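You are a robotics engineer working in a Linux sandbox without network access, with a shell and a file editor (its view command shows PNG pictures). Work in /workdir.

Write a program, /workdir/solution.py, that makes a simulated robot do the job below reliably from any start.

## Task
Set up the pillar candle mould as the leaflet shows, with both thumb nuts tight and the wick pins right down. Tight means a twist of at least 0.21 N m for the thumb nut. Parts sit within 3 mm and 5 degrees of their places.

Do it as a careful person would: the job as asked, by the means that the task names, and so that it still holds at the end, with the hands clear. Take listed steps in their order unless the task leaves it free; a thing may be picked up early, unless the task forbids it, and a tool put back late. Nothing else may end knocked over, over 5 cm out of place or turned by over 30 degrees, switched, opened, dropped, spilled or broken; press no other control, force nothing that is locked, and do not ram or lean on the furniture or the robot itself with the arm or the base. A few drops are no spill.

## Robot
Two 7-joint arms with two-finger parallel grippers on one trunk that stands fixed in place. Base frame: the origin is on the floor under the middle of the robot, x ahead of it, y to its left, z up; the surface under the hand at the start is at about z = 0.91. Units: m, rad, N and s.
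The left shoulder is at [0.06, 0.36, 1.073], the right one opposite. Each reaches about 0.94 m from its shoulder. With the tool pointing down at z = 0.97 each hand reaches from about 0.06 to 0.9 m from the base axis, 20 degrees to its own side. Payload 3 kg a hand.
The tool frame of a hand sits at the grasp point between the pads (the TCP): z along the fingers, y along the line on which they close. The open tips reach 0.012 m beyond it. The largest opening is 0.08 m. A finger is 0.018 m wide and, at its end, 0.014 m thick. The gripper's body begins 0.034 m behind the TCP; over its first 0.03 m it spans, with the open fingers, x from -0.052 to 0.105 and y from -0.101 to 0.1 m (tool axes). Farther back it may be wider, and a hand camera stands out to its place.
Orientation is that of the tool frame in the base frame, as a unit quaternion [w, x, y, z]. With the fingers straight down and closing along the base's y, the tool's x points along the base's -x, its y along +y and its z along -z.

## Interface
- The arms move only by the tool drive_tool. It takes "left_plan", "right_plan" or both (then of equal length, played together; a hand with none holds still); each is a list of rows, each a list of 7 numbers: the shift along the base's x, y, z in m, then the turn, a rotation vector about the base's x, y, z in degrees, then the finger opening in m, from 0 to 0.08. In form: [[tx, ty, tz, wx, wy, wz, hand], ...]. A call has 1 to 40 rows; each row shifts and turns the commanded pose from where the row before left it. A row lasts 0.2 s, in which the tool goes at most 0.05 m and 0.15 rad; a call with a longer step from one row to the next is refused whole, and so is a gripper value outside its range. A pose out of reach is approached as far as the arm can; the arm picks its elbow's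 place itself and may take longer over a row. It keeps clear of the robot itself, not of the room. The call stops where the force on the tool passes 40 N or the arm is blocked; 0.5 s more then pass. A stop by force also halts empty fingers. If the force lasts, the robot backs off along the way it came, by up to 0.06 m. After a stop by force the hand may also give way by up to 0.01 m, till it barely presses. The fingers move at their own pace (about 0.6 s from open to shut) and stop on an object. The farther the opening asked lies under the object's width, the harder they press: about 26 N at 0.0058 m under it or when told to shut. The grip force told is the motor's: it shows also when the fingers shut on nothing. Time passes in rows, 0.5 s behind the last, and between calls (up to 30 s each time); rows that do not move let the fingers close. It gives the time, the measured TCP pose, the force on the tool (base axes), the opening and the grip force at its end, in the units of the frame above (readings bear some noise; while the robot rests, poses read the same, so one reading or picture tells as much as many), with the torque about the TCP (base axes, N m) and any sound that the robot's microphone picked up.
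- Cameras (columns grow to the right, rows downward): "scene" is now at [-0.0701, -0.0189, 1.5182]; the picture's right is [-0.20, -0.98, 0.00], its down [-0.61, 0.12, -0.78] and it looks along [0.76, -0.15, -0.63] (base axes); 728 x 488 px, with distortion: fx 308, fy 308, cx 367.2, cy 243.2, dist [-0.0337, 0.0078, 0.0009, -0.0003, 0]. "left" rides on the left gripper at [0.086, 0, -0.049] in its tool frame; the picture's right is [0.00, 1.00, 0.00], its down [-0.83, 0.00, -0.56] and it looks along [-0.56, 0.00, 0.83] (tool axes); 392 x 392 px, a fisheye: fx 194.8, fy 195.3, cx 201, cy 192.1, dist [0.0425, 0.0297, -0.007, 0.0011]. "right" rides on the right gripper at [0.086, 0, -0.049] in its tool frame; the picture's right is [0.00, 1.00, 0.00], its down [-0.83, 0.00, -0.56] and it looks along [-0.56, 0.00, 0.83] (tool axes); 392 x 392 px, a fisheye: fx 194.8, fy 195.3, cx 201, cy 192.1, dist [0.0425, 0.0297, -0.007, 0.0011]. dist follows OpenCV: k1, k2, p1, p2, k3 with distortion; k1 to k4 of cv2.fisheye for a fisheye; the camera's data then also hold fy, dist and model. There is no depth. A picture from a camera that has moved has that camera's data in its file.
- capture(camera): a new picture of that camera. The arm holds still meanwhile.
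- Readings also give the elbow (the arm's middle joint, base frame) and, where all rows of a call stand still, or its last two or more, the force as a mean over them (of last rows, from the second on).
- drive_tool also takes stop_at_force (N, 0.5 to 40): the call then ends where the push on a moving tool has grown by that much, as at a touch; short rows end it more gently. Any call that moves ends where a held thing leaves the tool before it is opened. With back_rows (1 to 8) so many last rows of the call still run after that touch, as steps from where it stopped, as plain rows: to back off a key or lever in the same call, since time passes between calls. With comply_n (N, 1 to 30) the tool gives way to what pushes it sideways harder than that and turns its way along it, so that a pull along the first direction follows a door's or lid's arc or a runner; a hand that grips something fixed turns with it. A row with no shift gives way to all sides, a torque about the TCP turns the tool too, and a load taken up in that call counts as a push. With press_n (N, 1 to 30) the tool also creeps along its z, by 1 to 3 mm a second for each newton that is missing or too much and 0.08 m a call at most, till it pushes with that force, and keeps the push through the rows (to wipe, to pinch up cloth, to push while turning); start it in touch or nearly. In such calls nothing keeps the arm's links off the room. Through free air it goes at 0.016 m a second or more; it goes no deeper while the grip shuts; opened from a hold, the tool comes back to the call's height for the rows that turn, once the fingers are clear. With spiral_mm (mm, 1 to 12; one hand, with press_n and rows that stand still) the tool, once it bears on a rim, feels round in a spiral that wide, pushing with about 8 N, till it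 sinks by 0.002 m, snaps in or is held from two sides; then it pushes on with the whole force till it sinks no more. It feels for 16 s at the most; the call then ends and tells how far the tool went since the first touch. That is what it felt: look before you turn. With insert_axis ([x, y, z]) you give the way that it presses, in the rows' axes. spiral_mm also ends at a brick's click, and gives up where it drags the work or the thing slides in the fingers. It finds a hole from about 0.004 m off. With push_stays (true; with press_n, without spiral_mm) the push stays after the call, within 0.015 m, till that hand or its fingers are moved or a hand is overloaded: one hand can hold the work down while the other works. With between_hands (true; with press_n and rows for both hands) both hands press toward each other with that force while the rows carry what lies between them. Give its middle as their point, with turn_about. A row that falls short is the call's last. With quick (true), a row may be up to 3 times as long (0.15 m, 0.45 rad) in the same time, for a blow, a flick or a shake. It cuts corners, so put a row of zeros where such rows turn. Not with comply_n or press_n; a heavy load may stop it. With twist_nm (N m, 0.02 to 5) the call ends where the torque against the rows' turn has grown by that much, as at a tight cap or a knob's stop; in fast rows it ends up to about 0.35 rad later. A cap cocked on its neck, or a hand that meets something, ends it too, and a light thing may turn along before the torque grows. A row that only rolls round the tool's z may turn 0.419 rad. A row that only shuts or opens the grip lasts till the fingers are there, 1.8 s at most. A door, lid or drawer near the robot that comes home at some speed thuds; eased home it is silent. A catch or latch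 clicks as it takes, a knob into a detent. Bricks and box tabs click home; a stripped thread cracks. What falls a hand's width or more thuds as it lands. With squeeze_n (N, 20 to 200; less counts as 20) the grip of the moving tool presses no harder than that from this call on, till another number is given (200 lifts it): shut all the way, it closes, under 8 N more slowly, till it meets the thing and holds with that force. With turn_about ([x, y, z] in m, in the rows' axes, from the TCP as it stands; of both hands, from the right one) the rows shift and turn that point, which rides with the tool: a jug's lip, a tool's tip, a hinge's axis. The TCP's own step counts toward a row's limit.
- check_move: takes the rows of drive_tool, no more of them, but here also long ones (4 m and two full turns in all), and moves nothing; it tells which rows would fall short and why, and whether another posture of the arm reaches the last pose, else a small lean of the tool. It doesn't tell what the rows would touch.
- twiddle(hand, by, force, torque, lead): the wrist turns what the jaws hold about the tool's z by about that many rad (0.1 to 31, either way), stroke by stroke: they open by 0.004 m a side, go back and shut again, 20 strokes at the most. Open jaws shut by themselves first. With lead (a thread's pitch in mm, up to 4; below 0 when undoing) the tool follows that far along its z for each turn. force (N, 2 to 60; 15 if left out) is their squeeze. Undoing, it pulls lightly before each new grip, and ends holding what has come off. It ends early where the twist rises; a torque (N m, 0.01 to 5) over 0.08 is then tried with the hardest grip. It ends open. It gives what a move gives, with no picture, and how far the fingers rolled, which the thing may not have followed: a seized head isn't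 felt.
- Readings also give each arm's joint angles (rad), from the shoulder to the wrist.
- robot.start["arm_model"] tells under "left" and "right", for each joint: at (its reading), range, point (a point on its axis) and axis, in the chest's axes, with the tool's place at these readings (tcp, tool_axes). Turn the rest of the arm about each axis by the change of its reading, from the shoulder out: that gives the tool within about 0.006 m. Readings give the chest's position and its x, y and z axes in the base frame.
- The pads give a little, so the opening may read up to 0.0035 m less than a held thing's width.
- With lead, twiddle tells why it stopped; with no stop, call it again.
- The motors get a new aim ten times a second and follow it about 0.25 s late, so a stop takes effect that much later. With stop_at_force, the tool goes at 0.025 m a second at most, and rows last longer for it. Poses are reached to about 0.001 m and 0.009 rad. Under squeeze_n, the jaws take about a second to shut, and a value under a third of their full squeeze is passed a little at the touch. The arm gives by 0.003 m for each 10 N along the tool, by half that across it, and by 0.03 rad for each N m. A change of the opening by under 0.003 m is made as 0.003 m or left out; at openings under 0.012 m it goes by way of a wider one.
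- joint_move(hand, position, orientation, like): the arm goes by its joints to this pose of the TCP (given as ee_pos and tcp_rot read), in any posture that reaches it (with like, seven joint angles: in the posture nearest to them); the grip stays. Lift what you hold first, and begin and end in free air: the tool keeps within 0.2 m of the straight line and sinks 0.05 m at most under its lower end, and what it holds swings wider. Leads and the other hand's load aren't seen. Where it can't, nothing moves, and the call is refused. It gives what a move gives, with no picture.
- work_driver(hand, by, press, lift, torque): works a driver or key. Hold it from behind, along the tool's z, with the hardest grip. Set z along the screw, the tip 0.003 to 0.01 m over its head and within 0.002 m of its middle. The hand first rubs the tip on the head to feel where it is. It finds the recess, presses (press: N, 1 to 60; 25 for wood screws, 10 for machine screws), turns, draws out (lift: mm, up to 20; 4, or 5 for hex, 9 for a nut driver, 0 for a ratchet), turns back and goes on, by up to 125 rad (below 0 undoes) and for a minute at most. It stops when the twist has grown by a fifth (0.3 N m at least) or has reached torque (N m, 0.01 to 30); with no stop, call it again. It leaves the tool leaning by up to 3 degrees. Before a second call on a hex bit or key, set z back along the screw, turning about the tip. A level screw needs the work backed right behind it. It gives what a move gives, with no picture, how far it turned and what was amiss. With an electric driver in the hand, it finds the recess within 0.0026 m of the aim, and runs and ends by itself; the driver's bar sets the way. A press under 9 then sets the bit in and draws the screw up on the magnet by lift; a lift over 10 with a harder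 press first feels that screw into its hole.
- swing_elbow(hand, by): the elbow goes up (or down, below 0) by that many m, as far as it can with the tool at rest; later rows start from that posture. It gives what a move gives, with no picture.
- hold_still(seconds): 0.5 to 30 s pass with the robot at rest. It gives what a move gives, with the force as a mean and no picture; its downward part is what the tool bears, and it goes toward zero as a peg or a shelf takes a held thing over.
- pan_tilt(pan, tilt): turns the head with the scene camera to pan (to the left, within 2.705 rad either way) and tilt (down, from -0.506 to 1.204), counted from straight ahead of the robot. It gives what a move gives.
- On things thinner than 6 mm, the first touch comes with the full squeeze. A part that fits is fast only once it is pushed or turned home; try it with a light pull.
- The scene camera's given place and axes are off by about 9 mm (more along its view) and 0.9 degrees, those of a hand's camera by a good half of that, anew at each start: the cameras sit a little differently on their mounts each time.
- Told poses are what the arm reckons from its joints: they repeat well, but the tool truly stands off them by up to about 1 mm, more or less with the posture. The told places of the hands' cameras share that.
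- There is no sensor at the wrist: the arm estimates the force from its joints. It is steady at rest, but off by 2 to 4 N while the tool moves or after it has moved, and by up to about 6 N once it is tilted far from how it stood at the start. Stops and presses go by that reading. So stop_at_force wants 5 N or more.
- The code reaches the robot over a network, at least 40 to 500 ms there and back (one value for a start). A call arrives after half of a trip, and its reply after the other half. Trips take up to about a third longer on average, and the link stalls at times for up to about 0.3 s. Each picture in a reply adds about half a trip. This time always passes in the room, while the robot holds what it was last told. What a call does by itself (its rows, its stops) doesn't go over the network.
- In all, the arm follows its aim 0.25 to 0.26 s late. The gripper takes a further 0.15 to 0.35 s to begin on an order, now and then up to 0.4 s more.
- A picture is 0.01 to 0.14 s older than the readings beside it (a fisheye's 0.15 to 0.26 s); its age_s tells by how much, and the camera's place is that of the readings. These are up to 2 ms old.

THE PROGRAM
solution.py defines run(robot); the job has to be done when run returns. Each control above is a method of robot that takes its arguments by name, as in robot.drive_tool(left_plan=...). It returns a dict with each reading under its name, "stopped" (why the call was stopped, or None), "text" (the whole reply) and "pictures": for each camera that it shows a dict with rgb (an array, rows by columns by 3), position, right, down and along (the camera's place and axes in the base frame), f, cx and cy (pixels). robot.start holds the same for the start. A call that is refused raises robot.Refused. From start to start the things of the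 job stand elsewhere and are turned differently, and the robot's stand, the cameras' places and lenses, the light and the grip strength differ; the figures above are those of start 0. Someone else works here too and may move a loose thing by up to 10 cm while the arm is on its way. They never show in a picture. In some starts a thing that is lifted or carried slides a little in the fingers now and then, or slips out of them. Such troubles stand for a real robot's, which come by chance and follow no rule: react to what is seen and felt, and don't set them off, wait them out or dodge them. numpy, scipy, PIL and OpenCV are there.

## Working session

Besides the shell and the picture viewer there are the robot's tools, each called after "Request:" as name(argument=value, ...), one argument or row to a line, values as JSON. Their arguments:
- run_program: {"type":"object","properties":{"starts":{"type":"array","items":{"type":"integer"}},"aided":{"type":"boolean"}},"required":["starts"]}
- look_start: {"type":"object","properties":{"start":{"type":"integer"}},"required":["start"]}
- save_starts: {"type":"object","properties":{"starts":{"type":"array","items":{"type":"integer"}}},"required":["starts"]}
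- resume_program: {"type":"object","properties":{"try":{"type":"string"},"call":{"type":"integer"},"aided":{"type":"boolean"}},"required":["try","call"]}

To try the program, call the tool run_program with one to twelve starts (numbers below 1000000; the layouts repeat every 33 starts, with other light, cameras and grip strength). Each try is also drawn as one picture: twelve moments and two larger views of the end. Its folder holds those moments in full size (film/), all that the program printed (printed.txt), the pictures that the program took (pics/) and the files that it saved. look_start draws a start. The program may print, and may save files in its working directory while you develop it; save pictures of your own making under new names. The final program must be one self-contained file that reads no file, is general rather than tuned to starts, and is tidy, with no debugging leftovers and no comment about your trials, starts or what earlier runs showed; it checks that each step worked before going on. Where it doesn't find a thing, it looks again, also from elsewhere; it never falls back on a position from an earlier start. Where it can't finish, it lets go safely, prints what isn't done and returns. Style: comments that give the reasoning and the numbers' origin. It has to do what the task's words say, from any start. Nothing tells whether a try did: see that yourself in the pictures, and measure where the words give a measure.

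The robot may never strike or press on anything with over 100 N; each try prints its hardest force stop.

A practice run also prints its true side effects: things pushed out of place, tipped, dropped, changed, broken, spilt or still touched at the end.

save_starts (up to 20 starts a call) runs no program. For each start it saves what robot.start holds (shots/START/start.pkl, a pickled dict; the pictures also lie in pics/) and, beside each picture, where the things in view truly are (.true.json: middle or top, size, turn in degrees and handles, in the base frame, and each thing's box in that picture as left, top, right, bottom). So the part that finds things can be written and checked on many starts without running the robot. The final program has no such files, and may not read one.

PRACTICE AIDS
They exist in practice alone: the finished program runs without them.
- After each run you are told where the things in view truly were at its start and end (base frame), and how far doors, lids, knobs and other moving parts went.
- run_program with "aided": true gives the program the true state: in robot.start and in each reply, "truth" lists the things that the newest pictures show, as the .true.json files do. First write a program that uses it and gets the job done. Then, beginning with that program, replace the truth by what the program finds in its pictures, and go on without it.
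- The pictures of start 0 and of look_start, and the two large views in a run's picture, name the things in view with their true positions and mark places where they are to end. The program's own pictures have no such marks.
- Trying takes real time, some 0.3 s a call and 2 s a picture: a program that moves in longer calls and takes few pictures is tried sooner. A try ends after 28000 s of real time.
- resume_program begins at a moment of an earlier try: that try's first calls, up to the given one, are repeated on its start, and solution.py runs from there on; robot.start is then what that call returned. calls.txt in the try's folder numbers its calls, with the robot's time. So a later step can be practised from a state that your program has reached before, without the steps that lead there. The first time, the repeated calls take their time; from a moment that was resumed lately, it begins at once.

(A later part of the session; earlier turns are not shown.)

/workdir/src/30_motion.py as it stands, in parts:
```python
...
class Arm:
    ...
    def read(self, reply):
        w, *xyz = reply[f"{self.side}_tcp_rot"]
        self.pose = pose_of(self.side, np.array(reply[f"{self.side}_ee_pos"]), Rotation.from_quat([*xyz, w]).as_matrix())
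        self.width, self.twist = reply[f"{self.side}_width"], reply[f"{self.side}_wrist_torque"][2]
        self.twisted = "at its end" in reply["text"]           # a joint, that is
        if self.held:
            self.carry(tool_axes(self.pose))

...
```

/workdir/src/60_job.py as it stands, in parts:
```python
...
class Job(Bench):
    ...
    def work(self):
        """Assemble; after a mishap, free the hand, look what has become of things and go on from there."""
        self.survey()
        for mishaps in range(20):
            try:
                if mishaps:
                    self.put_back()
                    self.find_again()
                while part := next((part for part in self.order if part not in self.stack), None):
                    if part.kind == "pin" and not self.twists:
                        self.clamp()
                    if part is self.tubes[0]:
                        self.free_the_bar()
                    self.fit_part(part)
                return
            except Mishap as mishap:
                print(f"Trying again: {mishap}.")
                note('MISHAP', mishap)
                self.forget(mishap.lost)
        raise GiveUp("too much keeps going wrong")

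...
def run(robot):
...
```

```bash
cd /workdir && export OMP_NUM_THREADS=1 && for r in 033_start227 034_start238 035_start246 034_start237 035_start241; do echo $r; grep -E "#[0-9]+ (nut|wind|stroke) " runs/$r/notes.txt | awk '{ if ($3=="nut") printf "n%s:%s ", $4,$5; else if ($3=="stroke") printf "(%d) ", $4; else printf "[w%s %s %s] ", $4,$5,$6 } END {print ""}'; done; ls runs | tail -80 | tr '\n' ' '
```

```text
033_start227
n0:6.944 (296) n0:5.894 (296) n0:4.803 (296) n0:3.728 (296) n0:2.697 (296) n0:1.612 n1:8.742 (296) n1:7.968 (296) n1:6.97 (296) n1:6 (296) n1:4.841 (296) n1:1.413 n1:1.582 [w1 20 None] n1:3.272 [w1 20 None] n1:2.701 [w1 20 180] n0:1.541 [w0 20 None] n0:0.448 [w0 20 None] n0:-0.05108 [w0 20 140] n0:-0.3538 [w0 45 24] n1:2.171 [w1 45 16] 
034_start238
n0:7.925 (296) n0:6.903 (296) n0:5.759 (296) n0:4.72 (296) n0:3.799 (296) n0:2.677 (296) n0:1.628 n1:8.909 (296) n1:8.587 (296) n1:7.613 (296) n1:6.707 (296) n1:5.755 (296) n1:4.714 (296) n1:3.635 (296) n1:2.696 (296) n1:2.457 (275) n1:2.073 (164) n1:2.414 (263) n1:1.658 n1:2.122 [w1 20 60] n0:1.579 [w0 20 None] n0:0.3487 [w0 20 140] n0:-0.00704 [w0 45 20] n1:2.193 [w1 45 24] 
035_start246
n0:9.636 (296) n0:6.713 (296) n0:7.995 (296) n0:4.619 (296) n0:3.263 (296) n0:2.02 (149) n0:1.389 n1:7.293 (296) n1:6.242 (296) n1:5.533 (296) n1:4.227 (296) n1:3.117 (296) n1:2.066 (163) n1:1.498 n1:1.443 [w1 20 None] n1:1.029 [w1 20 280] n0:1.024 [w0 20 None] n0:0.08296 [w0 20 280] n0:-0.1938 [w0 45 32] n1:0.6053 [w1 45 12] 
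034_start237
n0:9.414 (296) n0:8.561 (296) n0:7.638 (296) n0:6.698 (296) n0:5.739 (296) n0:1.808 n1:8.744 (296) n1:6.042 (296) n1:5.053 (296) n1:4.061 (296) n1:3.009 (296) n1:1.976 (136) n1:1.552 n1:1.56 [w1 20 None] n1:1.241 [w1 20 None] n1:-0.2195 [w1 20 40] n0:1.474 [w0 20 None] n0:0.9478 [w0 20 None] n0:0.332 [w0 20 160] n0:-0.1895 [w0 45 8] n1:-0.1565 [w1 45 12] 
035_start241
n0:8.18 (296) n0:7.137 (296) n0:6.425 (296) n0:5.737 (296) n0:4.998 (296) n0:3.888 (296) n0:1.192 n1:7.972 (296) n1:6.98 (296) n1:6.121 (296) n1:5.114 (296) n1:3.951 (296) n1:2.98 (296) n1:1.903 (116) n1:1.562 n1:1.504 [w1 20 None] n1:0.6277 [w1 20 60] n0:2.059 [w0 20 None] n0:1.646 [w0 20 140] n0:1.704 [w0 45 36] n1:0.665 [w1 45 24] 
031_start219 031_start220 031_start221 032_start220 033_start211 033_start213 033_start217 033_start222 033_start223 033_start224 033_start225 033_start226 033_start227 034_start228 034_start229 034_start230 034_start231 034_start232 034_start233 034_start234 034_start235 034_start236 034_start237 034_start238 034_start239 035_start232 035_start240 035_start241 035_start242 035_start243 035_start244 035_start245 035_start246 035_start247 035_start248 035_start249 035_start250 036_start245 036_start251 036_start252 036_start253 036_start254 036_start255 036_start256 036_start257 036_start258 036_start259 036_start260 036_start261 037_start262 037_start263 037_start264 037_start265 037_start266 037_start267 037_start268 037_start269 037_start270 037_start271 037_start272 037_start273 038_start270 039_start270 040_start270 041_start270 042_start270 043_start1 043_start2 043_start3 043_start4 043_start5 043_start6 044_start10 044_start11 044_start12 044_start13 044_start14 044_start7 044_start8 044_start9 
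```

```bash
cd /workdir && cat src/40_bench.py
```

```text
# ---------------------------------------------------------------------------------------------
# Knowing where everything is
# ---------------------------------------------------------------------------------------------
# Viewpoints 0.26 m over the worktop.  They face all ways, which shows up the cameras' offsets.
LOOKOUTS = {"left": [(0.58, 0.10, 1.18, -110, 10, 0), (0.70, 0.10, 1.17, -195, 30, 0)],
            "right": [(0.60, -0.42, 1.18, 0, 0, 0), (0.63, -0.20, 1.18, 5, 0, 0), (0.58, 0.0, 1.18, 20, 0, 0),
                      (0.62, 0.0, 1.17, 120, 15, 0), (0.68, 0.0, 1.17, 205, 30, 0), (0.74, -0.20, 1.17, 190, 30, 0),
                      (0.72, -0.42, 1.17, 175, 30, 0)]}
MORE_LOOKOUTS = [(0.55, -0.50, 1.14, 90, 25, 0), (0.72, -0.45, 1.14, 90, 20, 0), (0.55, -0.25, 1.14, 90, 25, 0),
                 (0.70, -0.18, 1.14, -60, 20, 0), (0.55, 0.0, 1.14, -60, 25, 0), (0.68, 0.02, 1.14, -60, 20, 0)]
# The left hand waits high up and ahead: drawn back, its elbow would swing out towards the wall.
PARK = {"left": np.array([0.46, 0.34, 1.42, -40, 0, 0.0]), "right": np.array([0.36, -0.42, 1.24, 40, 0, 0.0])}
FOUND = 0.66                                       # a look-alike has at most half to two thirds of a part's outline
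SEEN = 0.5                                         # a part is where it was thought if this share of it shows
GONE = 0.3                                         # chance alone finds up to this share


def motions_of(thing):
    return SLIDE_AND_TURN if thing.has_heading else SLIDE


def refined(views, thing, scene, reaches=(6, 4, 2.5, 2), motions=None):
    """A copy of a thing, fitted to the views amid the rest of the scene."""
    copy, lying_pin = thing.moved(thing.p), thing.kind == "pin" and thing.tilt > 80 and motions is None
    motions = SLIDE if lying_pin else motions_of(thing) if motions is None else motions
    fit(views, [([copy], motions)], [other for other in scene if other is not thing] + [copy], reaches)
    if lying_pin:
        turn_to_shaft(views, copy, 12)
    return copy


def joint_support(things):
    return sum(thing.support * thing.sighted for thing in things) / max(sum(thing.sighted for thing in things), 1)


def doubt(thing):
    """The share of its outline that was not found, plus what chance may have done for a short outline."""
    return 1 - thing.support + 1 / np.sqrt(thing.sighted + 1)


def settle_on(wanted, options, known):
    """Let wanted things become the best of the options that show well and are no other thing; give those."""
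    found = []
    for option in sorted(options, key=doubt):
        thing = next((t for t in wanted if t.size == option.size and t not in found), None)
        alike = found + [other for other in known if other.kind == option.kind]
        if thing and option.support > FOUND and all(np.linalg.norm(option.middle - other.middle) > 0.02 for other in alike):
            thing.become(option)
            found.append(thing)
    note('identify', wanted[0].name, ' '.join(f'{o.support:.2f}/{o.sighted:.0f}t{o.tilt:.0f}' + '*' * any(o.p is t.p for t in found) for o in sorted(options, key=doubt)[:len(wanted) + 3]))
    return found


def resting_options(views, wanted, grid, known, tilts):
    """Fitted guesses at the wanted things (all of one colour), resting on the worktop at these tilts."""
    guesses = [thing.resting(np.eye(3)) for thing in wanted if 0 in tilts]     # it may have dropped straight down
    for tilt in tilts:
        pattern = wanted[len(wanted) // 2].resting(turn(X, tilt))
        for _, guess in seek(views, pattern, grid, known, 2 * len(wanted) + 1):
            if guess.kind == "tube":               # told apart by their width alone
                guesses += [tube.centred(guess.middle).resting(guess.R) for tube in wanted]
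            elif guess.kind == "pin":
                turn_to_shaft(views, guess, 180)
                guesses.append(guess)
            else:                                  # the two ends of the plate differ, and those of a lying part
                guesses += [guess.centred(guess.middle, turn(Z, yaw) @ guess.R)
                            for yaw in ((0, 180) if guess.kind == "plate" or tilt == 90 else (0,))]
    return [refined(views, guess, known, (7, 4, 2.5, 2)) for guess in guesses]


def perched_options(views, part, grid, known, rivals):
    """Fitted guesses at a part that rests on other things, at any height and tilt, away from its rivals."""
    spots = [spot for height in np.arange(0.008, 0.15, 0.012)
             for spot in seek(views, part.centred(np.array([0, 0, TABLE + height]), np.eye(3)), grid, rivals, 2)]
    tilts = (25, 50, 90, 135) if part.solids[0].round else (15,)
    turns = [np.eye(3), turn(X, 180)] + [turn(turn(Z, yaw) @ X, tilt) for tilt in tilts for yaw in range(0, 360, 45)]
    options = [refined(views, guess.centred(guess.middle, R @ guess.R), known, (9, 6, 4), ANY_MOTION)
               for _, guess in sorted(spots, key=lambda spot: -spot[0])[:4] for R in turns]
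    options = [refined(views, option, known, (4, 2.5, 2, 2), ANY_MOTION) for option in sorted(options, key=doubt)[:12]]
    return [option for option in options if option.heights()[0] > TABLE - 0.004]


class Bench:
    """The arms, and all that is known of the things on the worktop."""

    def __init__(self, robot):
        self.arms = {side: Arm(robot, side) for side in SHOULDER}
        self.hand = self.arms["right"]             # the one that assembles
        self.busy = self.hand                      # the one that moved last
        self.plate, self.bar, self.holder, self.leaflet = (Thing(kind) for kind in ("plate", "bar", "holder", "leaflet"))
        self.cones, self.tubes = ([Thing(kind, size) for size in SIZES] for kind in ("cone", "tube"))
        self.nuts, self.pins = [Thing("nut") for _ in STUD_AT], [Thing("pin") for _ in SIZES]
        self.order = self.cones + self.tubes + [self.bar] + self.nuts + self.pins      # the leaflet's
        for parts, height in ((self.cones, CONE_SEAT), (self.tubes, TUBE_SEAT), (self.pins, PIN_SEAT)):
            for part, size in zip(parts, SIZES):
                part.seat = np.array([POCKET_AT[size], 0, height])
        self.bar.seat = np.array([0, 0, BAR_SEAT])
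        for nut, x in zip(self.nuts, STUD_AT):
            nut.seat = np.array([x, 0, NUT_SEAT + THREAD])
        self.scene = []                            # everything whose place is known
        self.stack = [self.plate]                  # the plate and what has been put on it
        self.grid = Map()

    def balls(self, without=()):
        return np.vstack([thing.cloud() for thing in self.scene if thing not in without])

    def loose(self):
        return [part for part in self.order if part in self.scene and part not in self.stack and part.kind != "pin"]

    def seated(self, part):
        return part.moved(self.plate.world(part.seat), self.plate.R)

    def add_to_stack(self, part):
        part.become(self.seated(part))
        self.stack.append(part)
        if part.kind in ("cone", "pin"):           # it hides the rim of its hole
            (self.plate if part.kind == "cone" else self.bar).rims.pop(part.seat[0], None)

    def forget(self, thing):
        self.scene = [other for other in self.scene if other is not thing]
        self.stack = [other for other in self.stack if other is not thing or other is self.plate]

    def park(self, arm):
        if np.linalg.norm((arm.aim - PARK[arm.side])[:3]) > 0.02:
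            arm.travel(PARK[arm.side], self.balls([arm.held]))

    def use(self, arm):
        """The arms take turns over the worktop."""
        if arm is not self.busy:
            self.park(self.busy)
            self.busy = arm

    @staticmethod
    def tour(arm, poses):
        """Pictures from poses that lie so high that nothing needs to be known of the things."""
        views = []
        for pose in poses:
            arm.go(np.array(pose, float), rest=2, opening=0.08)
            views.append(arm.look())
        return views

    def look_from(self, arm, poses):
        """Pictures from the poses, raised as far as the things demand and drawn in as far as the arm does."""
        self.use(arm)
        views, balls = [], self.balls()
        for wish in np.array(poses, float):
            for pose in (within_reach(arm.side, wish + rise * UP) for rise in (0, 0.03, 0.06, 0.1, 0.14)):
                if clearance(arm.side, pose, HAND_BODY + finger_boxes(0.08), balls) > 0.015:
                    arm.travel(pose, balls, 0.08)
                    views.append(arm.look())
                    break
        return views

    def look_round(self, point, height):
        """Four pictures of a place from all round, by the right hand if it reaches: the left arm would have to cross it."""
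        point = np.append(point[:2], height)
        arm = self.arms["right" if point[1] < 0 or np.linalg.norm((point - SHOULDER["right"])[:2]) < 0.835 else "left"]
        return self.look_from(arm, [(*point, middle_yaw(arm.side, point) + yaw, lean, 0)
                                    for yaw, lean in ((135, 20), (55, 10), (-25, -10), (-115, 15))])

    def survey(self):
        """Find every thing, and with them the true seats of both hand cameras."""
        left, right = self.arms["left"], self.arms["right"]
        mounts = [left.mount, right.mount]
        views = [View(arm.robot.start["pictures"][arm.side], arm.pose[:3], arm.width, arm.mount) for arm in (left, right)]
        views += self.tour(left, LOOKOUTS["left"])
        left.go(PARK["left"])
        views += self.tour(right, LOOKOUTS["right"])
        marks = []
        for thing in self.cones + [self.bar, self.holder]:     # bold colours show even through a cm of error
            marks += [guess for score, guess in seek(views, thing, self.grid, marks) if score > 0.4]
        fit(views, [([mark], motions_of(mark)) for mark in marks], marks, (14, 10, 7, 5, 3, 2), mounts)
        self.grid.find_top(views)
        self.find_all(views, self.grid)
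        if self.missing():
            views += self.tour(right, MORE_LOOKOUTS)
            self.find_all(views, self.grid)
        if self.missing():
            raise GiveUp(f"I cannot find the {self.missing()}")
        views += self.look_round(self.plate.p, OVERHEAD + 0.015)                       # it takes every part
        parts = [thing for thing in self.scene if thing is not self.leaflet]
        fit(views, [([thing], motions_of(thing)) for thing in parts], self.scene, (4, 3, 2, 2), mounts)
        note('mounts', left.mount, right.mount)

    def missing(self):
        things = [self.leaflet, self.holder, self.plate] + self.order
        return ", ".join(thing.name for thing in things if thing not in self.scene)

    def find_all(self, views, grid, fallen=False):
        """Add to the scene whatever is missing from it and shows in the views."""
        if self.leaflet not in self.scene and (leaflet := find_leaflet(views)):
            self.leaflet.become(leaflet)
            self.scene.append(self.leaflet)
        for things in [[cone] for cone in self.cones] + [[self.bar], [self.holder], [self.plate], self.nuts, self.tubes, self.pins]:
            if wanted := [thing for thing in things if thing not in self.scene]:
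                kind = things[0].kind
                tilts = (0,) * (kind != "pin") + FALLEN.get(kind, ()) * fallen
                options = resting_options(views, wanted, grid, self.scene, tilts)
                if kind == "pin" and self.holder in self.scene:
                    pins = [Thing("pin", None, self.holder.world(foot), self.holder.R @ turn(Z, 90)) for foot in PINS_IN_HOLDER]
                    options += [refined(views, pin, self.scene) for pin in pins]
                self.scene += settle_on(wanted, options, self.scene)
            for part in things:
                if fallen and part in self.order and part not in self.scene:
                    self.find_perched(views, grid, part)

    def find_perched(self, views, grid, part):
        """A part that is not on the worktop may have fallen onto its own seat, or else onto the other things."""
        seat = self.seated(part)
        on_seat = refined(views, seat, self.scene, (3, 2, 2), SLIDE)
        rivals = [thing for thing in self.scene if thing not in self.stack or thing.kind == part.kind]
        options = perched_options(views, part, grid, self.scene, rivals) + [refined(views, seat, self.scene, motions=ANY_MOTION)]
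        self.scene += settle_on([part], [option for option in options if option.sighted > 50], self.scene)
        # A fit that is free to tilt always does a little better than the truth.
        enough = max(SEEN, part.support - 0.15) if part in self.scene else SEEN
        note('seat?', part.name, on_seat.support, on_seat.sighted, (on_seat.p - seat.p) * 1000, enough)
        if on_seat.support > enough and on_seat.sighted > 50 and np.linalg.norm(on_seat.p - seat.p) < 0.002:
            self.scene += [part] * (part not in self.scene)
            self.add_to_stack(part)

    def find_again(self):
        """Look about, first round the hand and then everywhere, for whatever is not where it was thought."""
        views, stack_found = [], False
        for poses in (None, LOOKOUTS["right"], MORE_LOOKOUTS):
            views += self.look_from(self.hand, poses) if poses else self.look_round(self.busy.pose, 1.13)
            if stack_found := self.find_stack(views):
                self.review(views)
                unknown = [part for part in self.order if part not in self.scene]
                self.find_all(views, self.grid, fallen=True)
                for part in unknown:
                    views += self.look_closer(part) if part in self.scene else []
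                if not self.missing():
                    return
        raise GiveUp(f"I cannot find the {self.missing() if stack_found else 'plate'}")

    def look_closer(self, part):
        """How a part lies, and whether it is that part at all, shows only from close by.  Gives the pictures."""
        views = self.look_round(part.middle, part.heights()[1] + 0.04)
        as_thought, (x, y, _) = refined(views, part, self.scene), part.middle
        self.forget(part)
        self.find_all(views, Map((x - 0.15, x + 0.15, y - 0.15, y + 0.15)), fallen=True)
        note('closer', part.name, as_thought.support, as_thought.sighted, part.middle, part.tilt)
        if part not in self.scene and as_thought.support > (GONE + SEEN) / 2:
            part.become(as_thought)
            self.scene.append(part)
        elif part in self.scene and part not in self.stack:
            part.become(min(part, as_thought, key=doubt))
        return views

    def review(self, views):
        """Forget the things that the views should show but do not, and correct the places of the loose ones."""
        for thing in self.order[::-1] + [self.holder]:         # from the top of the stack down
            if thing not in self.scene or self.is_pinned(thing):
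                continue
            on_seat = thing in self.stack
            copy = refined(views, thing, self.scene, (4, 2.5, 2), LIFT if on_seat else None)
            if copy.sighted > 30 and copy.support < (GONE if on_seat else SEEN):
                note('gone', thing.name, copy.support, copy.sighted)
                self.forget(thing)
            elif copy.support > FOUND and copy.sighted > 50 and not on_seat:
                thing.become(copy)

    def is_pinned(self, thing):
        """A part that a later one holds in place can only move with the whole stack."""
        later = {"cone": "tube", "tube": "bar", "bar": "nut"}.get(thing.kind)
        return thing in self.stack and any(other.kind == later and other.size in (None, thing.size) for other in self.stack)

    def fitted_stack(self, views, copies, leaders, reaches, motions=SLIDE_AND_TURN):
        """Fit copies of the stack's parts as one body, going by the leaders; give them and their support."""
        others = [thing for thing in self.scene if thing not in self.stack]
        leaders = [copies[self.stack.index(leader)] for leader in leaders]
        before = leaders[0].moved(leaders[0].p)
        fit(views, [(leaders, motions)], others + copies, reaches)
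        # Seen in a row, the clear tubes blur into one another; the plate and the bar show all the same.
        solid = [copy for copy in leaders if copy.kind not in ("cone", "tube")]
        support = max(joint_support(leaders), joint_support(solid) * (sum(copy.sighted for copy in solid) > 30))
        return [copy if copy in leaders else copy.carried(before, leaders[0]) for copy in copies], support

    def stack_guesses(self, views):
        """Lists of (part, a guess at it) to go by: the plate where it was, then the bold parts where they show."""
        yield [(self.plate, self.plate)]
        for anchor in [thing for thing in (self.bar, self.cones[0], self.plate) if thing in self.stack]:
            guesses = [guess.centred(guess.middle, turn(Z, yaw) @ guess.R) for _, guess in seek(views, anchor, self.grid, [], 2)
                       for yaw in ((0, 180) if anchor.has_heading else range(-48, 49, 8))]
            yield [(anchor, guess) for guess in guesses if guess.R[:, 0] @ anchor.R[:, 0] >= 0]

    def find_stack(self, views):
        """Find the plate with all that is on it.  False if it should show and does not."""
        for attempt, guesses in enumerate(self.stack_guesses(views)):
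            # If the bar has not led to it, the bar may have come off, and with it all that came later.
            leaders = [thing for thing in self.stack if attempt < 2 or thing.kind in ("plate", "cone", "tube")]
            fits = [self.fitted_stack(views, [thing.carried(*guess) for thing in self.stack], leaders, (9, 6, 4, 2.5, 2))
                    for guess in guesses]
            copies, support = max(fits, key=lambda result: result[1])
            note('find stack', support, (copies[0].p - self.plate.p) * 1000, heading((copies[0].R @ self.plate.R.T)[:, 0]))
            if support > SEEN:
                for thing, copy in zip(self.stack, copies):
                    thing.become(copy)
                return True
            if not attempt and sum(copy.sighted for copy in copies) < 30:              # it is out of sight
                return True
        return False

    def sight_stack(self, view, part):
        """Bring the stack's place up to date for work on a part.  Seen from the hand's present posture, the arm's errors cancel."""
        leaders = [self.bar] if part.kind == "pin" else self.stack             # a pin has to meet the bar, and that has play
        # The bar in the hand hides all but the plate's long sides, which say nothing of a shift along them.
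        motions = np.array([[*self.plate.R[:, 1], 0, 0, 0], [0, 0, 0, *Z]]) if self.hand.held is self.bar else SLIDE_AND_TURN
        for reaches in ((6, 4, 2.5, 2), (20, 12, 7, 4, 2)):
            copies, support = self.fitted_stack([view], [thing.moved(thing.p) for thing in self.stack], leaders, reaches, motions)
            note('stack', (copies[0].p - self.plate.p)[:2] * 1000, heading((copies[0].R @ self.plate.R.T)[:, 0]), support, sum(c.sighted for c in copies))
            if support > (0.45 if np.linalg.norm(copies[0].p - self.plate.p) > 0.002 else GONE):
                for thing, copy in zip(self.stack, copies):
                    thing.become(copy)
                return
        if sum(copy.sighted for copy in copies) > 30:
            raise Mishap("the plate is not where it was")

    def free_places(self, part, pattern):
        """Copies of the pattern on bare worktop, for a part: first those that are far from all else and easy to reach."""
        others = [thing for thing in self.scene if thing is not part]
        taken = np.zeros_like(self.grid.top)
        for thing in others:
            cells = np.round((thing.cloud()[:, :2] - self.grid.xy[0, 0]) / CELL).astype(np.int32)
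            cv2.fillConvexPoly(taken, cv2.convexHull(cells), 1)
        gap = CELL * cv2.distanceTransform(1 - taken, cv2.DIST_L2, 5)
        gap = np.minimum(gap, self.grid.distance(self.plate) - 0.03)               # the hand has to work there
        # No further right or back than the things have shown the worktop to be flat; 1 cm in from its edges.
        flat = self.grid.top & (self.grid.xy[..., 1] > min(thing.p[1] for thing in others)) & (self.grid.xy[..., 0] < self.leaflet.p[0] - 0.02)
        gap = np.minimum(gap, 3 * (CELL * cv2.distanceTransform(flat.astype(np.uint8), cv2.DIST_L2, 5) - 0.01))
        spots, options = self.grid.xy[::8, ::8].reshape(-1, 2), []
        for yaw in range(0, 1 if not pattern.has_heading else 360 if pattern.kind == "pin" else 180, 15):
            skin = pattern.centred(np.zeros(3), turn(Z, yaw) @ pattern.R).cloud()[::3, :2]
            least = sample(gap.astype(np.float32), (spots[:, None] + skin - self.grid.xy[0, 0]) / CELL).min(1)
            far = np.linalg.norm(spots - SHOULDER["right"][:2], axis=1)
            merit = np.minimum(least, 0.05) - 0.3 * np.maximum(far - 0.72, 0) - 0.03 * np.linalg.norm(spots - part.p[:2], axis=1)
            options += [(m, spot, yaw) for m, spot, room in zip(merit, spots, least) if room > 0.008]
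        return (pattern.centred(np.append(spot, pattern.middle[2]), turn(Z, yaw) @ pattern.R)
                for _, spot, yaw in sorted(options, key=lambda option: -option[0]))
```

```bash
cd /workdir && cat src/10_shapes.py
```

```text
"""Set up the pillar candle mould: cones, tubes, clamp bar, thumb nuts, wick pins.

Every part is found in the pictures of the hand cameras: first roughly by its colour, then
closely by fitting its outline.  The right hand assembles; the left one only brings near what
the right one cannot reach.  Lengths are in metres and angles in degrees.
"""
from itertools import islice, product
from typing import NamedTuple

import cv2
import numpy as np
from scipy.spatial.transform import Rotation

# ---------------------------------------------------------------------------------------------
# The parts.  Sizes are those of the mould kit, measured on it; heights count from a part's foot.
# ---------------------------------------------------------------------------------------------
TABLE = 0.910                      # the worktop's height, from the robot's description
SIZES = ("narrow", "medium", "wide")
CONE_COLOUR = dict(zip(SIZES, ("red", "yellow", "blue")))       # as the leaflet pairs them
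CONE_RADIUS = dict(zip(SIZES, (0.0220, 0.0255, 0.0290)))
TUBE_RADIUS = dict(zip(SIZES, (0.0210, 0.0245, 0.0280)))
POCKET_RADIUS = dict(zip(SIZES, (0.0231, 0.0267, 0.0303)))      # at the rim of the chamfer
POCKET_AT = dict(zip(SIZES, (-0.064, 0.0, 0.064)))              # along the plate, from its middle
STUD_AT = (-0.106, 0.106)
PLATE_HEIGHT, STUD_HEIGHT = 0.018, 0.136
FLANGE_HEIGHT, CONE_HEIGHT, TUBE_HEIGHT = 0.014, 0.024, 0.080
BAR_HEIGHT, NUT_HEIGHT, NUT_RADIUS = 0.012, 0.015, 0.0147
PIN_SHAFT, PIN_LENGTH, PIN_HEAD_RADIUS = 0.101, 0.119, 0.00675  # the length up to the head's chamfer
WICK_HOLE_RADIUS = 0.0039                                       # in the bar, at the rim of the chamfer
PINS_IN_HOLDER = [(x, 0, 0.006) for x in (-0.045, 0, 0.045)]    # their feet, in the holder's frame
LEAFLET_LEAN = 29
# Where each part's foot ends up, above the plate's foot: the parts stack on one another.
CONE_SEAT = PLATE_HEIGHT - 0.006                                # the pockets are 6 mm deep
TUBE_SEAT = CONE_SEAT + FLANGE_HEIGHT
BAR_SEAT = TUBE_SEAT + TUBE_HEIGHT
NUT_SEAT = BAR_SEAT + BAR_HEIGHT
PIN_SEAT = NUT_SEAT - PIN_SHAFT                                 # the head rests on the bar
# The tilts at which a fallen part can come to rest on the worktop; a pin lies on its head and its tip.
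FALLEN = {"cone": (90, 180), "nut": (90, 180), "tube": (90,), "pin": (87.2,)}
PITCH = 0.00125                                                 # of the M8 studs
THREAD = 0.007                     # a nut slides down its stud to this far over the bar; then the thread bites

X, Y, Z = np.eye(3)


def turn(axis, degrees):
    return Rotation.from_rotvec(np.radians(degrees) * np.asarray(axis, float)).as_matrix()


def wrap(degrees):
    return (degrees + 180) % 360 - 180


def heading(vector):
    return np.degrees(np.arctan2(vector[1], vector[0]))


def angle_between(a, b):
    return np.degrees(np.arctan2(np.linalg.norm(np.cross(a, b)), np.dot(a, b)))


def unit(v):
    return v / (np.linalg.norm(v, axis=-1, keepdims=True) + 1e-12)


def ramp(value, zero, one):
    return np.clip((value - zero) / (one - zero), 0, 1)


class Solid:
    """An upright cylinder (no width given) or box in its part's own frame."""

    def __init__(self, half_length, bottom, top, half_width=None, x=0.0):
        self.round = half_width is None
        self.centre = np.array([x, 0, (bottom + top) / 2])
        self.half = np.array([half_length, half_width or half_length, (top - bottom) / 2])

    def entry(self, eye, points, grow):
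        """For rays from eye through points: how far along each enters (1 = at its point), or inf."""
        o, d, half = eye - self.centre, points - eye + 1e-12, self.half + grow
        a, b = (-half - o) / d, (half - o) / d
        near, far = np.minimum(a, b).max(1), np.maximum(a, b).min(1)
        if self.round:
            dd, od = (d[:, :2] ** 2).sum(1), d[:, :2] @ o[:2]
            room = od ** 2 - dd * (o[:2] @ o[:2] - half[0] ** 2)
            root = np.sqrt(np.maximum(room, 0))
            near = np.maximum(near, (-od - root) / dd)
            far = np.where(room > 0, np.minimum(far, (-od + root) / dd), -np.inf)
        return np.where((near < far) & (far > 0), near, np.inf)

    def edges(self, eye, spacing):
        """Points and tangents on all the curves that may bound the solid as seen from eye."""
        c, h = self.centre, self.half
        if not self.round:
            return [segment(c + h * (s * u + t * v - w), c + h * (s * u + t * v + w), spacing)
                    for u, v, w in ((X, Y, Z), (Y, Z, X), (Z, X, Y)) for s in (-1, 1) for t in (-1, 1)]
        curves = [circle(c + s * h[2] * Z, h[0], spacing) for s in (-1, 1)]
        away = np.linalg.norm((eye - c)[:2])
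        if away > h[0]:
            for side in (-1, 1):
                rim = c + turn(Z, heading(eye - c) + side * np.degrees(np.arccos(h[0] / away))) @ X * h[0]
                curves.append(segment(rim - h[2] * Z, rim + h[2] * Z, spacing))
        return curves


def segment(a, b, spacing):
    count = int(np.clip(np.linalg.norm(b - a) / spacing, 1, 50))
    return a + (b - a) * (np.arange(count)[:, None] + 0.5) / count, np.tile(unit(b - a), (count, 1))


def circle(centre, radius, spacing):
    count = int(np.clip(2 * np.pi * radius / spacing, 12, 60))
    t = np.arange(count) * 2 * np.pi / count
    out = np.stack([np.cos(t), np.sin(t), 0 * t], 1)
    return centre + radius * out, np.cross(Z, out)


def solids_of(kind, size):
    if kind == "cone":
        r = CONE_RADIUS[size]
        return [Solid(r, 0.0008, FLANGE_HEIGHT), Solid(r - 0.0042, FLANGE_HEIGHT - 0.001, 0.021),
                Solid(r - 0.0055, 0.020, CONE_HEIGHT)]
    if kind == "tube":
        return [Solid(TUBE_RADIUS[size], 0, TUBE_HEIGHT)]
    return {"plate": [Solid(0.125, 0, PLATE_HEIGHT, 0.042)] + [Solid(0.004, 0, STUD_HEIGHT, x=x) for x in STUD_AT],
            "bar": [Solid(0.120, 0, BAR_HEIGHT, 0.010)],
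            "nut": [Solid(NUT_RADIUS, 0.004, NUT_HEIGHT), Solid(0.008, 0, 0.005)],
            "pin": [Solid(PIN_HEAD_RADIUS, PIN_SHAFT, PIN_LENGTH), Solid(0.00185, 0, PIN_SHAFT + 0.001)],
            "holder": [Solid(0.070, 0, 0.045, 0.025)],
            "leaflet": [Solid(0.003, 0, 0.305, 0.22)]}[kind]      # an A3 sheet, with 1 cm to spare each side


class Thing:
    """A part: p is the middle of its foot, R its axes (x along it, z up when it stands)."""

    def __init__(self, kind, size=None, p=(0, 0, TABLE), R=np.eye(3)):
        self.kind, self.size = kind, size
        self.colour = CONE_COLOUR[size] if kind == "cone" else kind
        self.name = f"{size} {kind}" if size else kind
        self.p, self.R = np.array(p, float), np.array(R)
        self.solids = solids_of(kind, size)
        self.sighted = 0           # how many points of its outline the last fit had in sight ...
        self.support = 0.0         # ... and what share of them it found in the pictures
        self.seat = None           # where its foot belongs, in the plate's frame
        self.failed = []           # poses in which the hand did not get hold of it, or did not get it to its seat
        self.rims = {}             # the open holes in its top: place along it, and radius
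        if kind in ("plate", "bar"):
            self.rims = {POCKET_AT[s]: POCKET_RADIUS[s] if kind == "plate" else WICK_HOLE_RADIUS for s in SIZES}

    def moved(self, p, R=None):
        copy = Thing(self.kind, self.size, p, self.R if R is None else R)
        copy.rims, copy.failed = self.rims, self.failed
        return copy

    def become(self, copy):
        self.p, self.R, self.support, self.sighted = copy.p, copy.R, copy.support, copy.sighted

    def carried(self, before, after):
        """A copy that has gone along with another thing from before to after."""
        return self.moved(after.world(before.local(self.p)), after.R @ before.R.T @ self.R)

    def centred(self, middle, R=None):
        R = self.R if R is None else R
        return self.moved(middle - R @ self.solids[0].centre, R)

    def resting(self, R):
        """A copy with these axes that touches the worktop, with its middle over this one's."""
        copy = self.centred(self.middle, R)
        return copy.moved(copy.p + (TABLE - (copy.p[2] if copy.tilt < 1 else copy.heights()[0])) * Z)

    def world(self, local):
        return self.p + np.asarray(local) @ self.R.T

    def local(self, world):
        return (world - self.p) @ self.R

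    @property
    def middle(self):
        """The middle of the main solid, which is the one that the fingers take."""
        return self.world(self.solids[0].centre)

    @property
    def tilt(self):
        return angle_between(self.R[:, 2], Z)

    @property
    def has_heading(self):
        return not self.solids[0].round or 5 < self.tilt < 175

    @property
    def width(self):
        """What the fingers close on."""
        return 2 * self.solids[0].half[1]

    def heights(self):
        balls = self.cloud()
        return (balls[:, 2] - balls[:, 3]).min(), (balls[:, 2] + balls[:, 3]).max()

    def entry(self, eye, points, grow=-0.00015):
        eye, points = self.local(eye), self.local(points)
        return np.min([solid.entry(eye, points, grow) for solid in self.solids], 0)

    def outline(self, eye, spacing):
        """The edges that show from eye: points, tangents, outward normals of their sight planes,
        and which of them are plain steps of brightness rather than the border of a colour."""
        eye, found = self.local(eye), []
        for solid in self.solids[:1 if self.kind == "pin" else None]:             # a pin's shaft mirrors the room
            if solid is not self.solids[0] and solid.half[0] < 0.6 * spacing:     # too thin to show two edges
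                continue
            points, tangents = (np.vstack(part) for part in zip(*solid.edges(eye, spacing)))
            keep = np.all([np.isinf(other.entry(eye, points, -0.00015)) for other in self.solids], 0)
            if self.kind == "plate":               # its foot blends into its shadow; the studs' tips are rounded
                keep &= (points[:, 2] > PLATE_HEIGHT - 1e-6) & (points[:, 2] < STUD_HEIGHT - 0.003)
            found.append((points[keep], tangents[keep], points[keep] - solid.centre, np.full(keep.sum(), self.kind == "plate")))
        for x, radius in self.rims.items():
            centre = np.array([x, 0, 2 * self.solids[0].half[2]])
            points, tangents = circle(centre, radius, spacing)
            if self.kind == "plate" or radius > 2 * spacing:
                found.append((points, tangents, points - centre, np.ones(len(points), bool)))
        points, tangents, outward, plain = (np.concatenate(part) for part in zip(*found))
        normals = unit(np.cross(tangents, points - eye))
        normals *= np.sign((normals * outward).sum(1))[:, None]
        return self.world(points), tangents @ self.R.T, normals @ self.R.T, plain

    def cloud(self):
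        """Balls (x, y, z, radius) that cover the part's skin, for clearance tests."""
        balls = []
        for solid in self.solids:
            c, h = solid.centre, solid.half
            if solid.round and h[0] < 0.005:
                points, radius = np.linspace(c - h[2] * Z, c + (h[2] - 0.002) * Z, int(h[2] / 0.003) + 2), h[0]
            elif solid.round:
                levels = np.linspace(-h[2], h[2], int(h[2] / 0.008) + 2)
                points, radius = np.vstack([circle(c + z * Z, h[0], 0.009)[0] for z in levels]), 0.0
            else:
                ticks = [np.linspace(-k, k, int(k / 0.006) + 2) for k in h]
                grid = np.stack(np.meshgrid(*ticks), -1).reshape(-1, 3)
                points, radius = c + grid[(abs(grid) > h - 1e-9).any(1)], 0.0
            balls.append(np.column_stack([self.world(points), np.full(len(points), radius)]))
        return np.vstack(balls)


# ---------------------------------------------------------------------------------------------
# The hand, in its tool frame (from the robot's description; boxes as x0, x1, y0, y1, z0, z1).
# ---------------------------------------------------------------------------------------------
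HAND_BODY = [(-0.024, 0.024, -0.102, 0.102, -0.060, -0.034),    # the body, slimmer at its foot
             (-0.032, 0.032, -0.104, 0.104, -0.125, -0.060),    # with the plug on top
             (-0.040, 0.040, -0.092, 0.000, -0.155, -0.105),    # the grip on the wrist
             (-0.053, 0.000, -0.018, 0.018, -0.080, -0.034),    # the block on its back
             (0.066, 0.106, -0.020, 0.020, -0.075, -0.034),     # the camera ...
             (0.020, 0.080, -0.008, 0.008, -0.100, -0.050),     # ... and its stalk
             (-0.044, 0.044, -0.044, 0.044, -0.280, -0.105)]    # the wrist
# What comes nearest to the worktop as the hand leans: the corners of the block, the body and the
# camera.  They are measured on the hand, which is rounder than its boxes, and have 3 mm to spare.
HAND_CORNERS = np.array([(x, side * y, z) for side in (-1, 1) for x, y, z in
                         ((-0.054, 0.018, -0.042), (-0.024, 0.102, -0.034), (0.024, 0.102, -0.034), (0.107, 0.020, -0.054))])


def finger_boxes(opening):
    """A finger is 18 mm wide and 15 mm thick at its end, and spreads out towards the body."""
    gap = opening / 2
    return [(-wide, wide, *sorted((side * gap, side * (gap + thick))), back, front)
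            for side in (-1, 1) for wide, thick, back, front in ((0.009, 0.015, -0.008, 0.012), (0.011, 0.027, -0.034, -0.008))]
```

```bash
cd /workdir && export OMP_NUM_THREADS=1 && cat > dev/gaps2.py <<'E'
import glob,re,sys,numpy as np
out=[]
for f in sorted(glob.glob('runs/03[0-6]*/notes.txt')+glob.glob('runs/044*/notes.txt')):
    t=open(f).read()
    if ' wind ' not in t: continue
    cur=None; run={0:0,1:0}; w={0:0,1:0}; seen={0:[],1:[]}; tight={0:0,1:0}
    for l in t.split('\n'):
        p=l.split()
        if len(p)<4: continue
        if p[2]=='nut' and p[3] in '01':
            cur=int(p[3]); seen[cur].append((float(p[4]),(run[cur]+w[cur])/360*1.25,w[cur]>0))
        elif p[2]=='stroke': run[cur]+=float(p[3])
        elif p[2]=='wind':
            k=int(p[3]); n=len(p)-7
            if p[4]=='20': w[k]+= n*20
            else: tight[k]+=0 if p[5]=='None' else float(p[5])
    for k in (0,1):
        tot=(run[k]+w[k])/360*1.25
        e=[s-(tot-tr) for s,tr,_ in seen[k] if not _]
        out.append((k,tot,w[k]/360*1.25,tight[k]))
        print(f.split('/')[1],k,f'tot {tot:.2f} wind {w[k]/360*1.25:.2f} tight {tight[k]:.0f} err',' '.join(f'{x:.1f}' for x in e)) if abs(tot-7.6)>0.55 or max(map(abs,e))>1.6 else None
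A=np.array(out)
for k in (0,1):
    B=A[A[:,0]==k]; print(k,len(B),np.percentile(B[:,1],[0,5,25,50,75,95,100]).round(2),np.percentile(B[:,2],[0,5,25,50,75,95,100]).round(2))
E
python3 dev/gaps2.py
```

```text
030_start200 0 tot 6.46 wind 1.32 tight 28 err 0.8 0.9 0.7 0.7 0.6 0.4 0.3
030_start202 0 tot 8.32 wind 2.15 tight 24 err -0.7 -0.5 -0.5 -0.5 -0.4 -0.5 -0.6 -0.7
030_start202 1 tot 7.85 wind 2.71 tight 28 err -0.4 0.4 -1.6 -0.2 0.2 -1.5 -1.6
030_start205 1 tot 7.69 wind 1.53 tight 28 err 1.2 1.5 1.7 1.8 1.9 1.9 -1.1 -1.1
030_start208 0 tot 7.69 wind 1.53 tight 24 err 0.5 1.3 0.6 0.5 1.8 1.5 -0.4 -0.3
031_start212 0 tot 7.59 wind 2.50 tight 8 err 1.2 1.5 1.8 1.9 -1.0 -1.0 0.2
033_start217 0 tot 7.54 wind 0.35 tight 32 err 1.3 1.8 0.8 2.3 1.9 1.9 1.9 1.4 0.9
033_start223 0 tot 9.48 wind 4.03 tight 28 err -1.9 -0.7 -0.6 -2.4 -2.2 -2.5 -2.5 -2.7
033_start224 1 tot 7.71 wind 2.57 tight 8 err 1.4 1.6 1.7 1.3 1.6 -0.8 -0.8
033_start225 0 tot 8.71 wind 3.19 tight 8 err -0.2 0.1 -0.6 0.6 -1.7 -1.7 -1.5 -1.4
033_start226 0 tot 7.40 wind 0.21 tight 76 err 1.4 1.8 1.9 2.0 2.1 2.2 2.4 0.0 0.1
034_start230 1 tot 7.62 wind 1.46 tight 8 err 1.3 1.5 1.6 1.5 -0.3 1.6 -0.3 -0.5
034_start231 1 tot 7.64 wind 2.50 tight 4 err 1.2 1.3 1.6 1.6 1.7 -0.8 -0.5
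034_start234 0 tot 7.57 wind 2.43 tight 20 err 1.7 1.8 2.0 2.2 2.2 -0.7 1.7
034_start236 0 tot 7.62 wind 1.46 tight 8 err 0.7 1.4 1.7 1.7 2.0 0.2 0.2 0.4
034_start237 0 tot 7.64 wind 2.50 tight 8 err 1.8 1.9 2.1 2.1 2.2 -0.7 -1.0
034_start238 1 tot 10.87 wind 0.21 tight 24 err -2.0 -1.3 -1.2 -1.1 -1.0 -1.0 -1.1 -1.0 -0.2 0.4 1.3 1.4 1.9
035_start244 0 tot 7.00 wind 0.83 tight 160 err 2.5 2.8 0.3 0.4 0.4 2.9 0.2 2.7
035_start245 0 tot 11.45 wind 5.83 tight 0 err -2.7 -2.2 -2.0 -1.7 -1.6 -4.3 -4.6 -4.7
035_start245 1 tot 7.56 wind 1.39 tight 0 err 0.2 1.2 -0.0 -0.0 -0.0 1.6 -0.2 -0.1
035_start246 0 tot 7.60 wind 1.94 tight 32 err 2.0 0.1 2.4 0.1 -0.2 -0.4 -0.6 -0.9
035_start247 0 tot 7.82 wind 0.62 tight 36 err 1.0 1.5 1.7 1.9 2.1 2.2 2.4 -0.5 -0.8
035_start249 0 tot 7.64 wind 2.50 tight 8 err 1.2 1.3 1.6 1.9 2.0 -0.8 -0.8
035_start250 0 tot 7.56 wind 1.81 tight 4 err 2.0 2.3 0.5 2.3 2.4 -0.3 -0.5 -0.6
036_start245 0 tot 7.61 wind 0.42 tight 12 err 1.2 1.5 1.8 1.9 2.1 2.1 2.0 -0.6 1.4
036_start245 1 tot 7.55 wind 1.74 tight 12 err 1.7 -0.2 -0.2 -0.1 -0.1 -0.2 -0.3 -0.4
036_start251 0 tot 7.62 wind 1.94 tight 4 err 0.3 1.6 0.2 0.6 -0.1 -0.4 -0.4 -0.7
036_start252 0 tot 7.62 wind 1.46 tight 8 err 1.6 1.9 2.0 2.1 2.2 2.2 -0.3 -0.5
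036_start253 1 tot 7.62 wind 1.88 tight 8 err 0.0 1.6 1.7 -0.1 -0.2 -0.4 -0.4 -0.4
036_start257 0 tot 7.56 wind 1.39 tight 28 err 1.2 1.4 1.5 1.5 1.6 1.8 -0.4 -0.4
044_start13 0 tot 8.36 wind 0.14 tight 12 err 0.5 0.7 1.0 0.8 1.2 1.5 1.5 1.5 1.6 1.8
044_start13 1 tot 16.98 wind 0.14 tight 80 err -8.2 -7.1 -6.0 -5.3 -4.3 -3.3 -2.1 -1.1 -0.4 0.7 1.7 1.4 1.5 1.4 1.3 1.4 1.4 1.5 1.5
0 67 [ 6.46  7.43  7.56  7.62  7.66  8.35 11.45] [0.14 0.48 1.39 1.53 1.91 2.55 5.83]
1 67 [ 7.48  7.55  7.62  7.67  7.71  7.93 16.98] [0.14 0.84 1.49 1.6  1.88 2.57 2.71]
```

```bash
cd /workdir && for f in runs/03[0-7]_*/printed.txt; do s=$(grep -E "Trying|Stopping" $f | cut -c1-70 | tr '\n' ' '); [ -n "$s" ] && echo "$(echo $f | cut -d/ -f2) $s"; done | sed 's/Trying again: //g' | cut -c1-230
```

```text
030_start200 the bar is not where it was. the bar does not go in. the plate is not where it was. 
030_start201 the narrow tube is not where it was. 
030_start202 the narrow cone is not where it was. the nut does not go in. 
030_start204 the medium tube is not where it was. the medium tube does not go in. 
030_start205 the narrow tube slipped out of the fingers. 
030_start208 the medium tube is not where it was. the plate is not where it was. 
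030_start209 the nut is not where it was. 
031_start211 the narrow cone is not where it was. the bar slipped out of the fingers. the bar slipped out of the fingers. the plate is not where it was. the plate is not where it was. the plate is not where it was. the nut slipped
031_start212 the wide cone is not where it was. 
031_start213 the wide tube slipped out of the fingers. the nut does not go in. the plate is not where it was. the plate is not where it was. the plate is not where it was. the plate is not where it was. the nut slipped out of the 
031_start215 the wide cone slipped out of the fingers. the medium tube is not where it was. 
031_start216 the narrow cone slipped out of the fingers. the narrow cone slipped out of the fingers. the medium cone is not where it was. the medium tube does not go in. 
031_start217 the plate is not where it was. the plate is not where it was. the plate is not where it was. the plate is not where it was. the plate is not where it was. the plate is not where it was. the plate is not where it was. 
031_start218 the medium cone is not where it was. 
031_start219 the narrow cone is not where it was. 
031_start220 the pin does not go in. 
033_start211 the wide cone is not where it was. 
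033_start213 the narrow cone slipped out of the fingers. the wide tube does not go in. 
033_start217 the narrow cone slipped out of the fingers. 
033_start225 the medium cone is not where it was. 
033_start226 the narrow tube does not go in. the narrow tube is not where it was. 
033_start227 the bar is not where it was. 
034_start229 the wide tube is not where it was. 
034_start232 the medium tube is not where it was. the plate is not where it was. Stopping: I cannot find the plate. 
034_start234 the bar is not where it was. 
034_start237 the narrow tube slipped out of the fingers. the nut slipped out of the fingers. the nut slipped out of the fingers. the fingers did not close on the nut. the nut does not sit on its seat. the nut does not sit on its s
035_start241 the medium cone is not where it was. 
035_start243 the narrow cone is not where it was. 
035_start245 Stopping: a nut turns on and on. 
035_start248 the narrow tube slipped out of the fingers. Stopping: I cannot find the narrow tube. 
036_start251 the pin does not sit on its seat. 
036_start252 the wide cone is not where it was. 
036_start253 the fingers met something beside the wide tube. 
036_start256 the bar slipped out of the fingers. 
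036_start258 the narrow tube is not where it was. 
036_start261 the bar slipped out of the fingers. 
037_start265 the wide tube is not where it was. 
037_start268 the medium cone slipped out of the fingers. the nut slipped out of the fingers. 
037_start269 the medium cone is not where it was. 
037_start270 the narrow cone slipped out of the fingers. the narrow cone is not where it was. Stopping: the hand has no room to fit the narrow cone. 
037_start272 the medium cone is not where it was. the medium cone does not go in. 
037_start273 the bar slipped out of the fingers. the bar slipped out of the fingers. 
```

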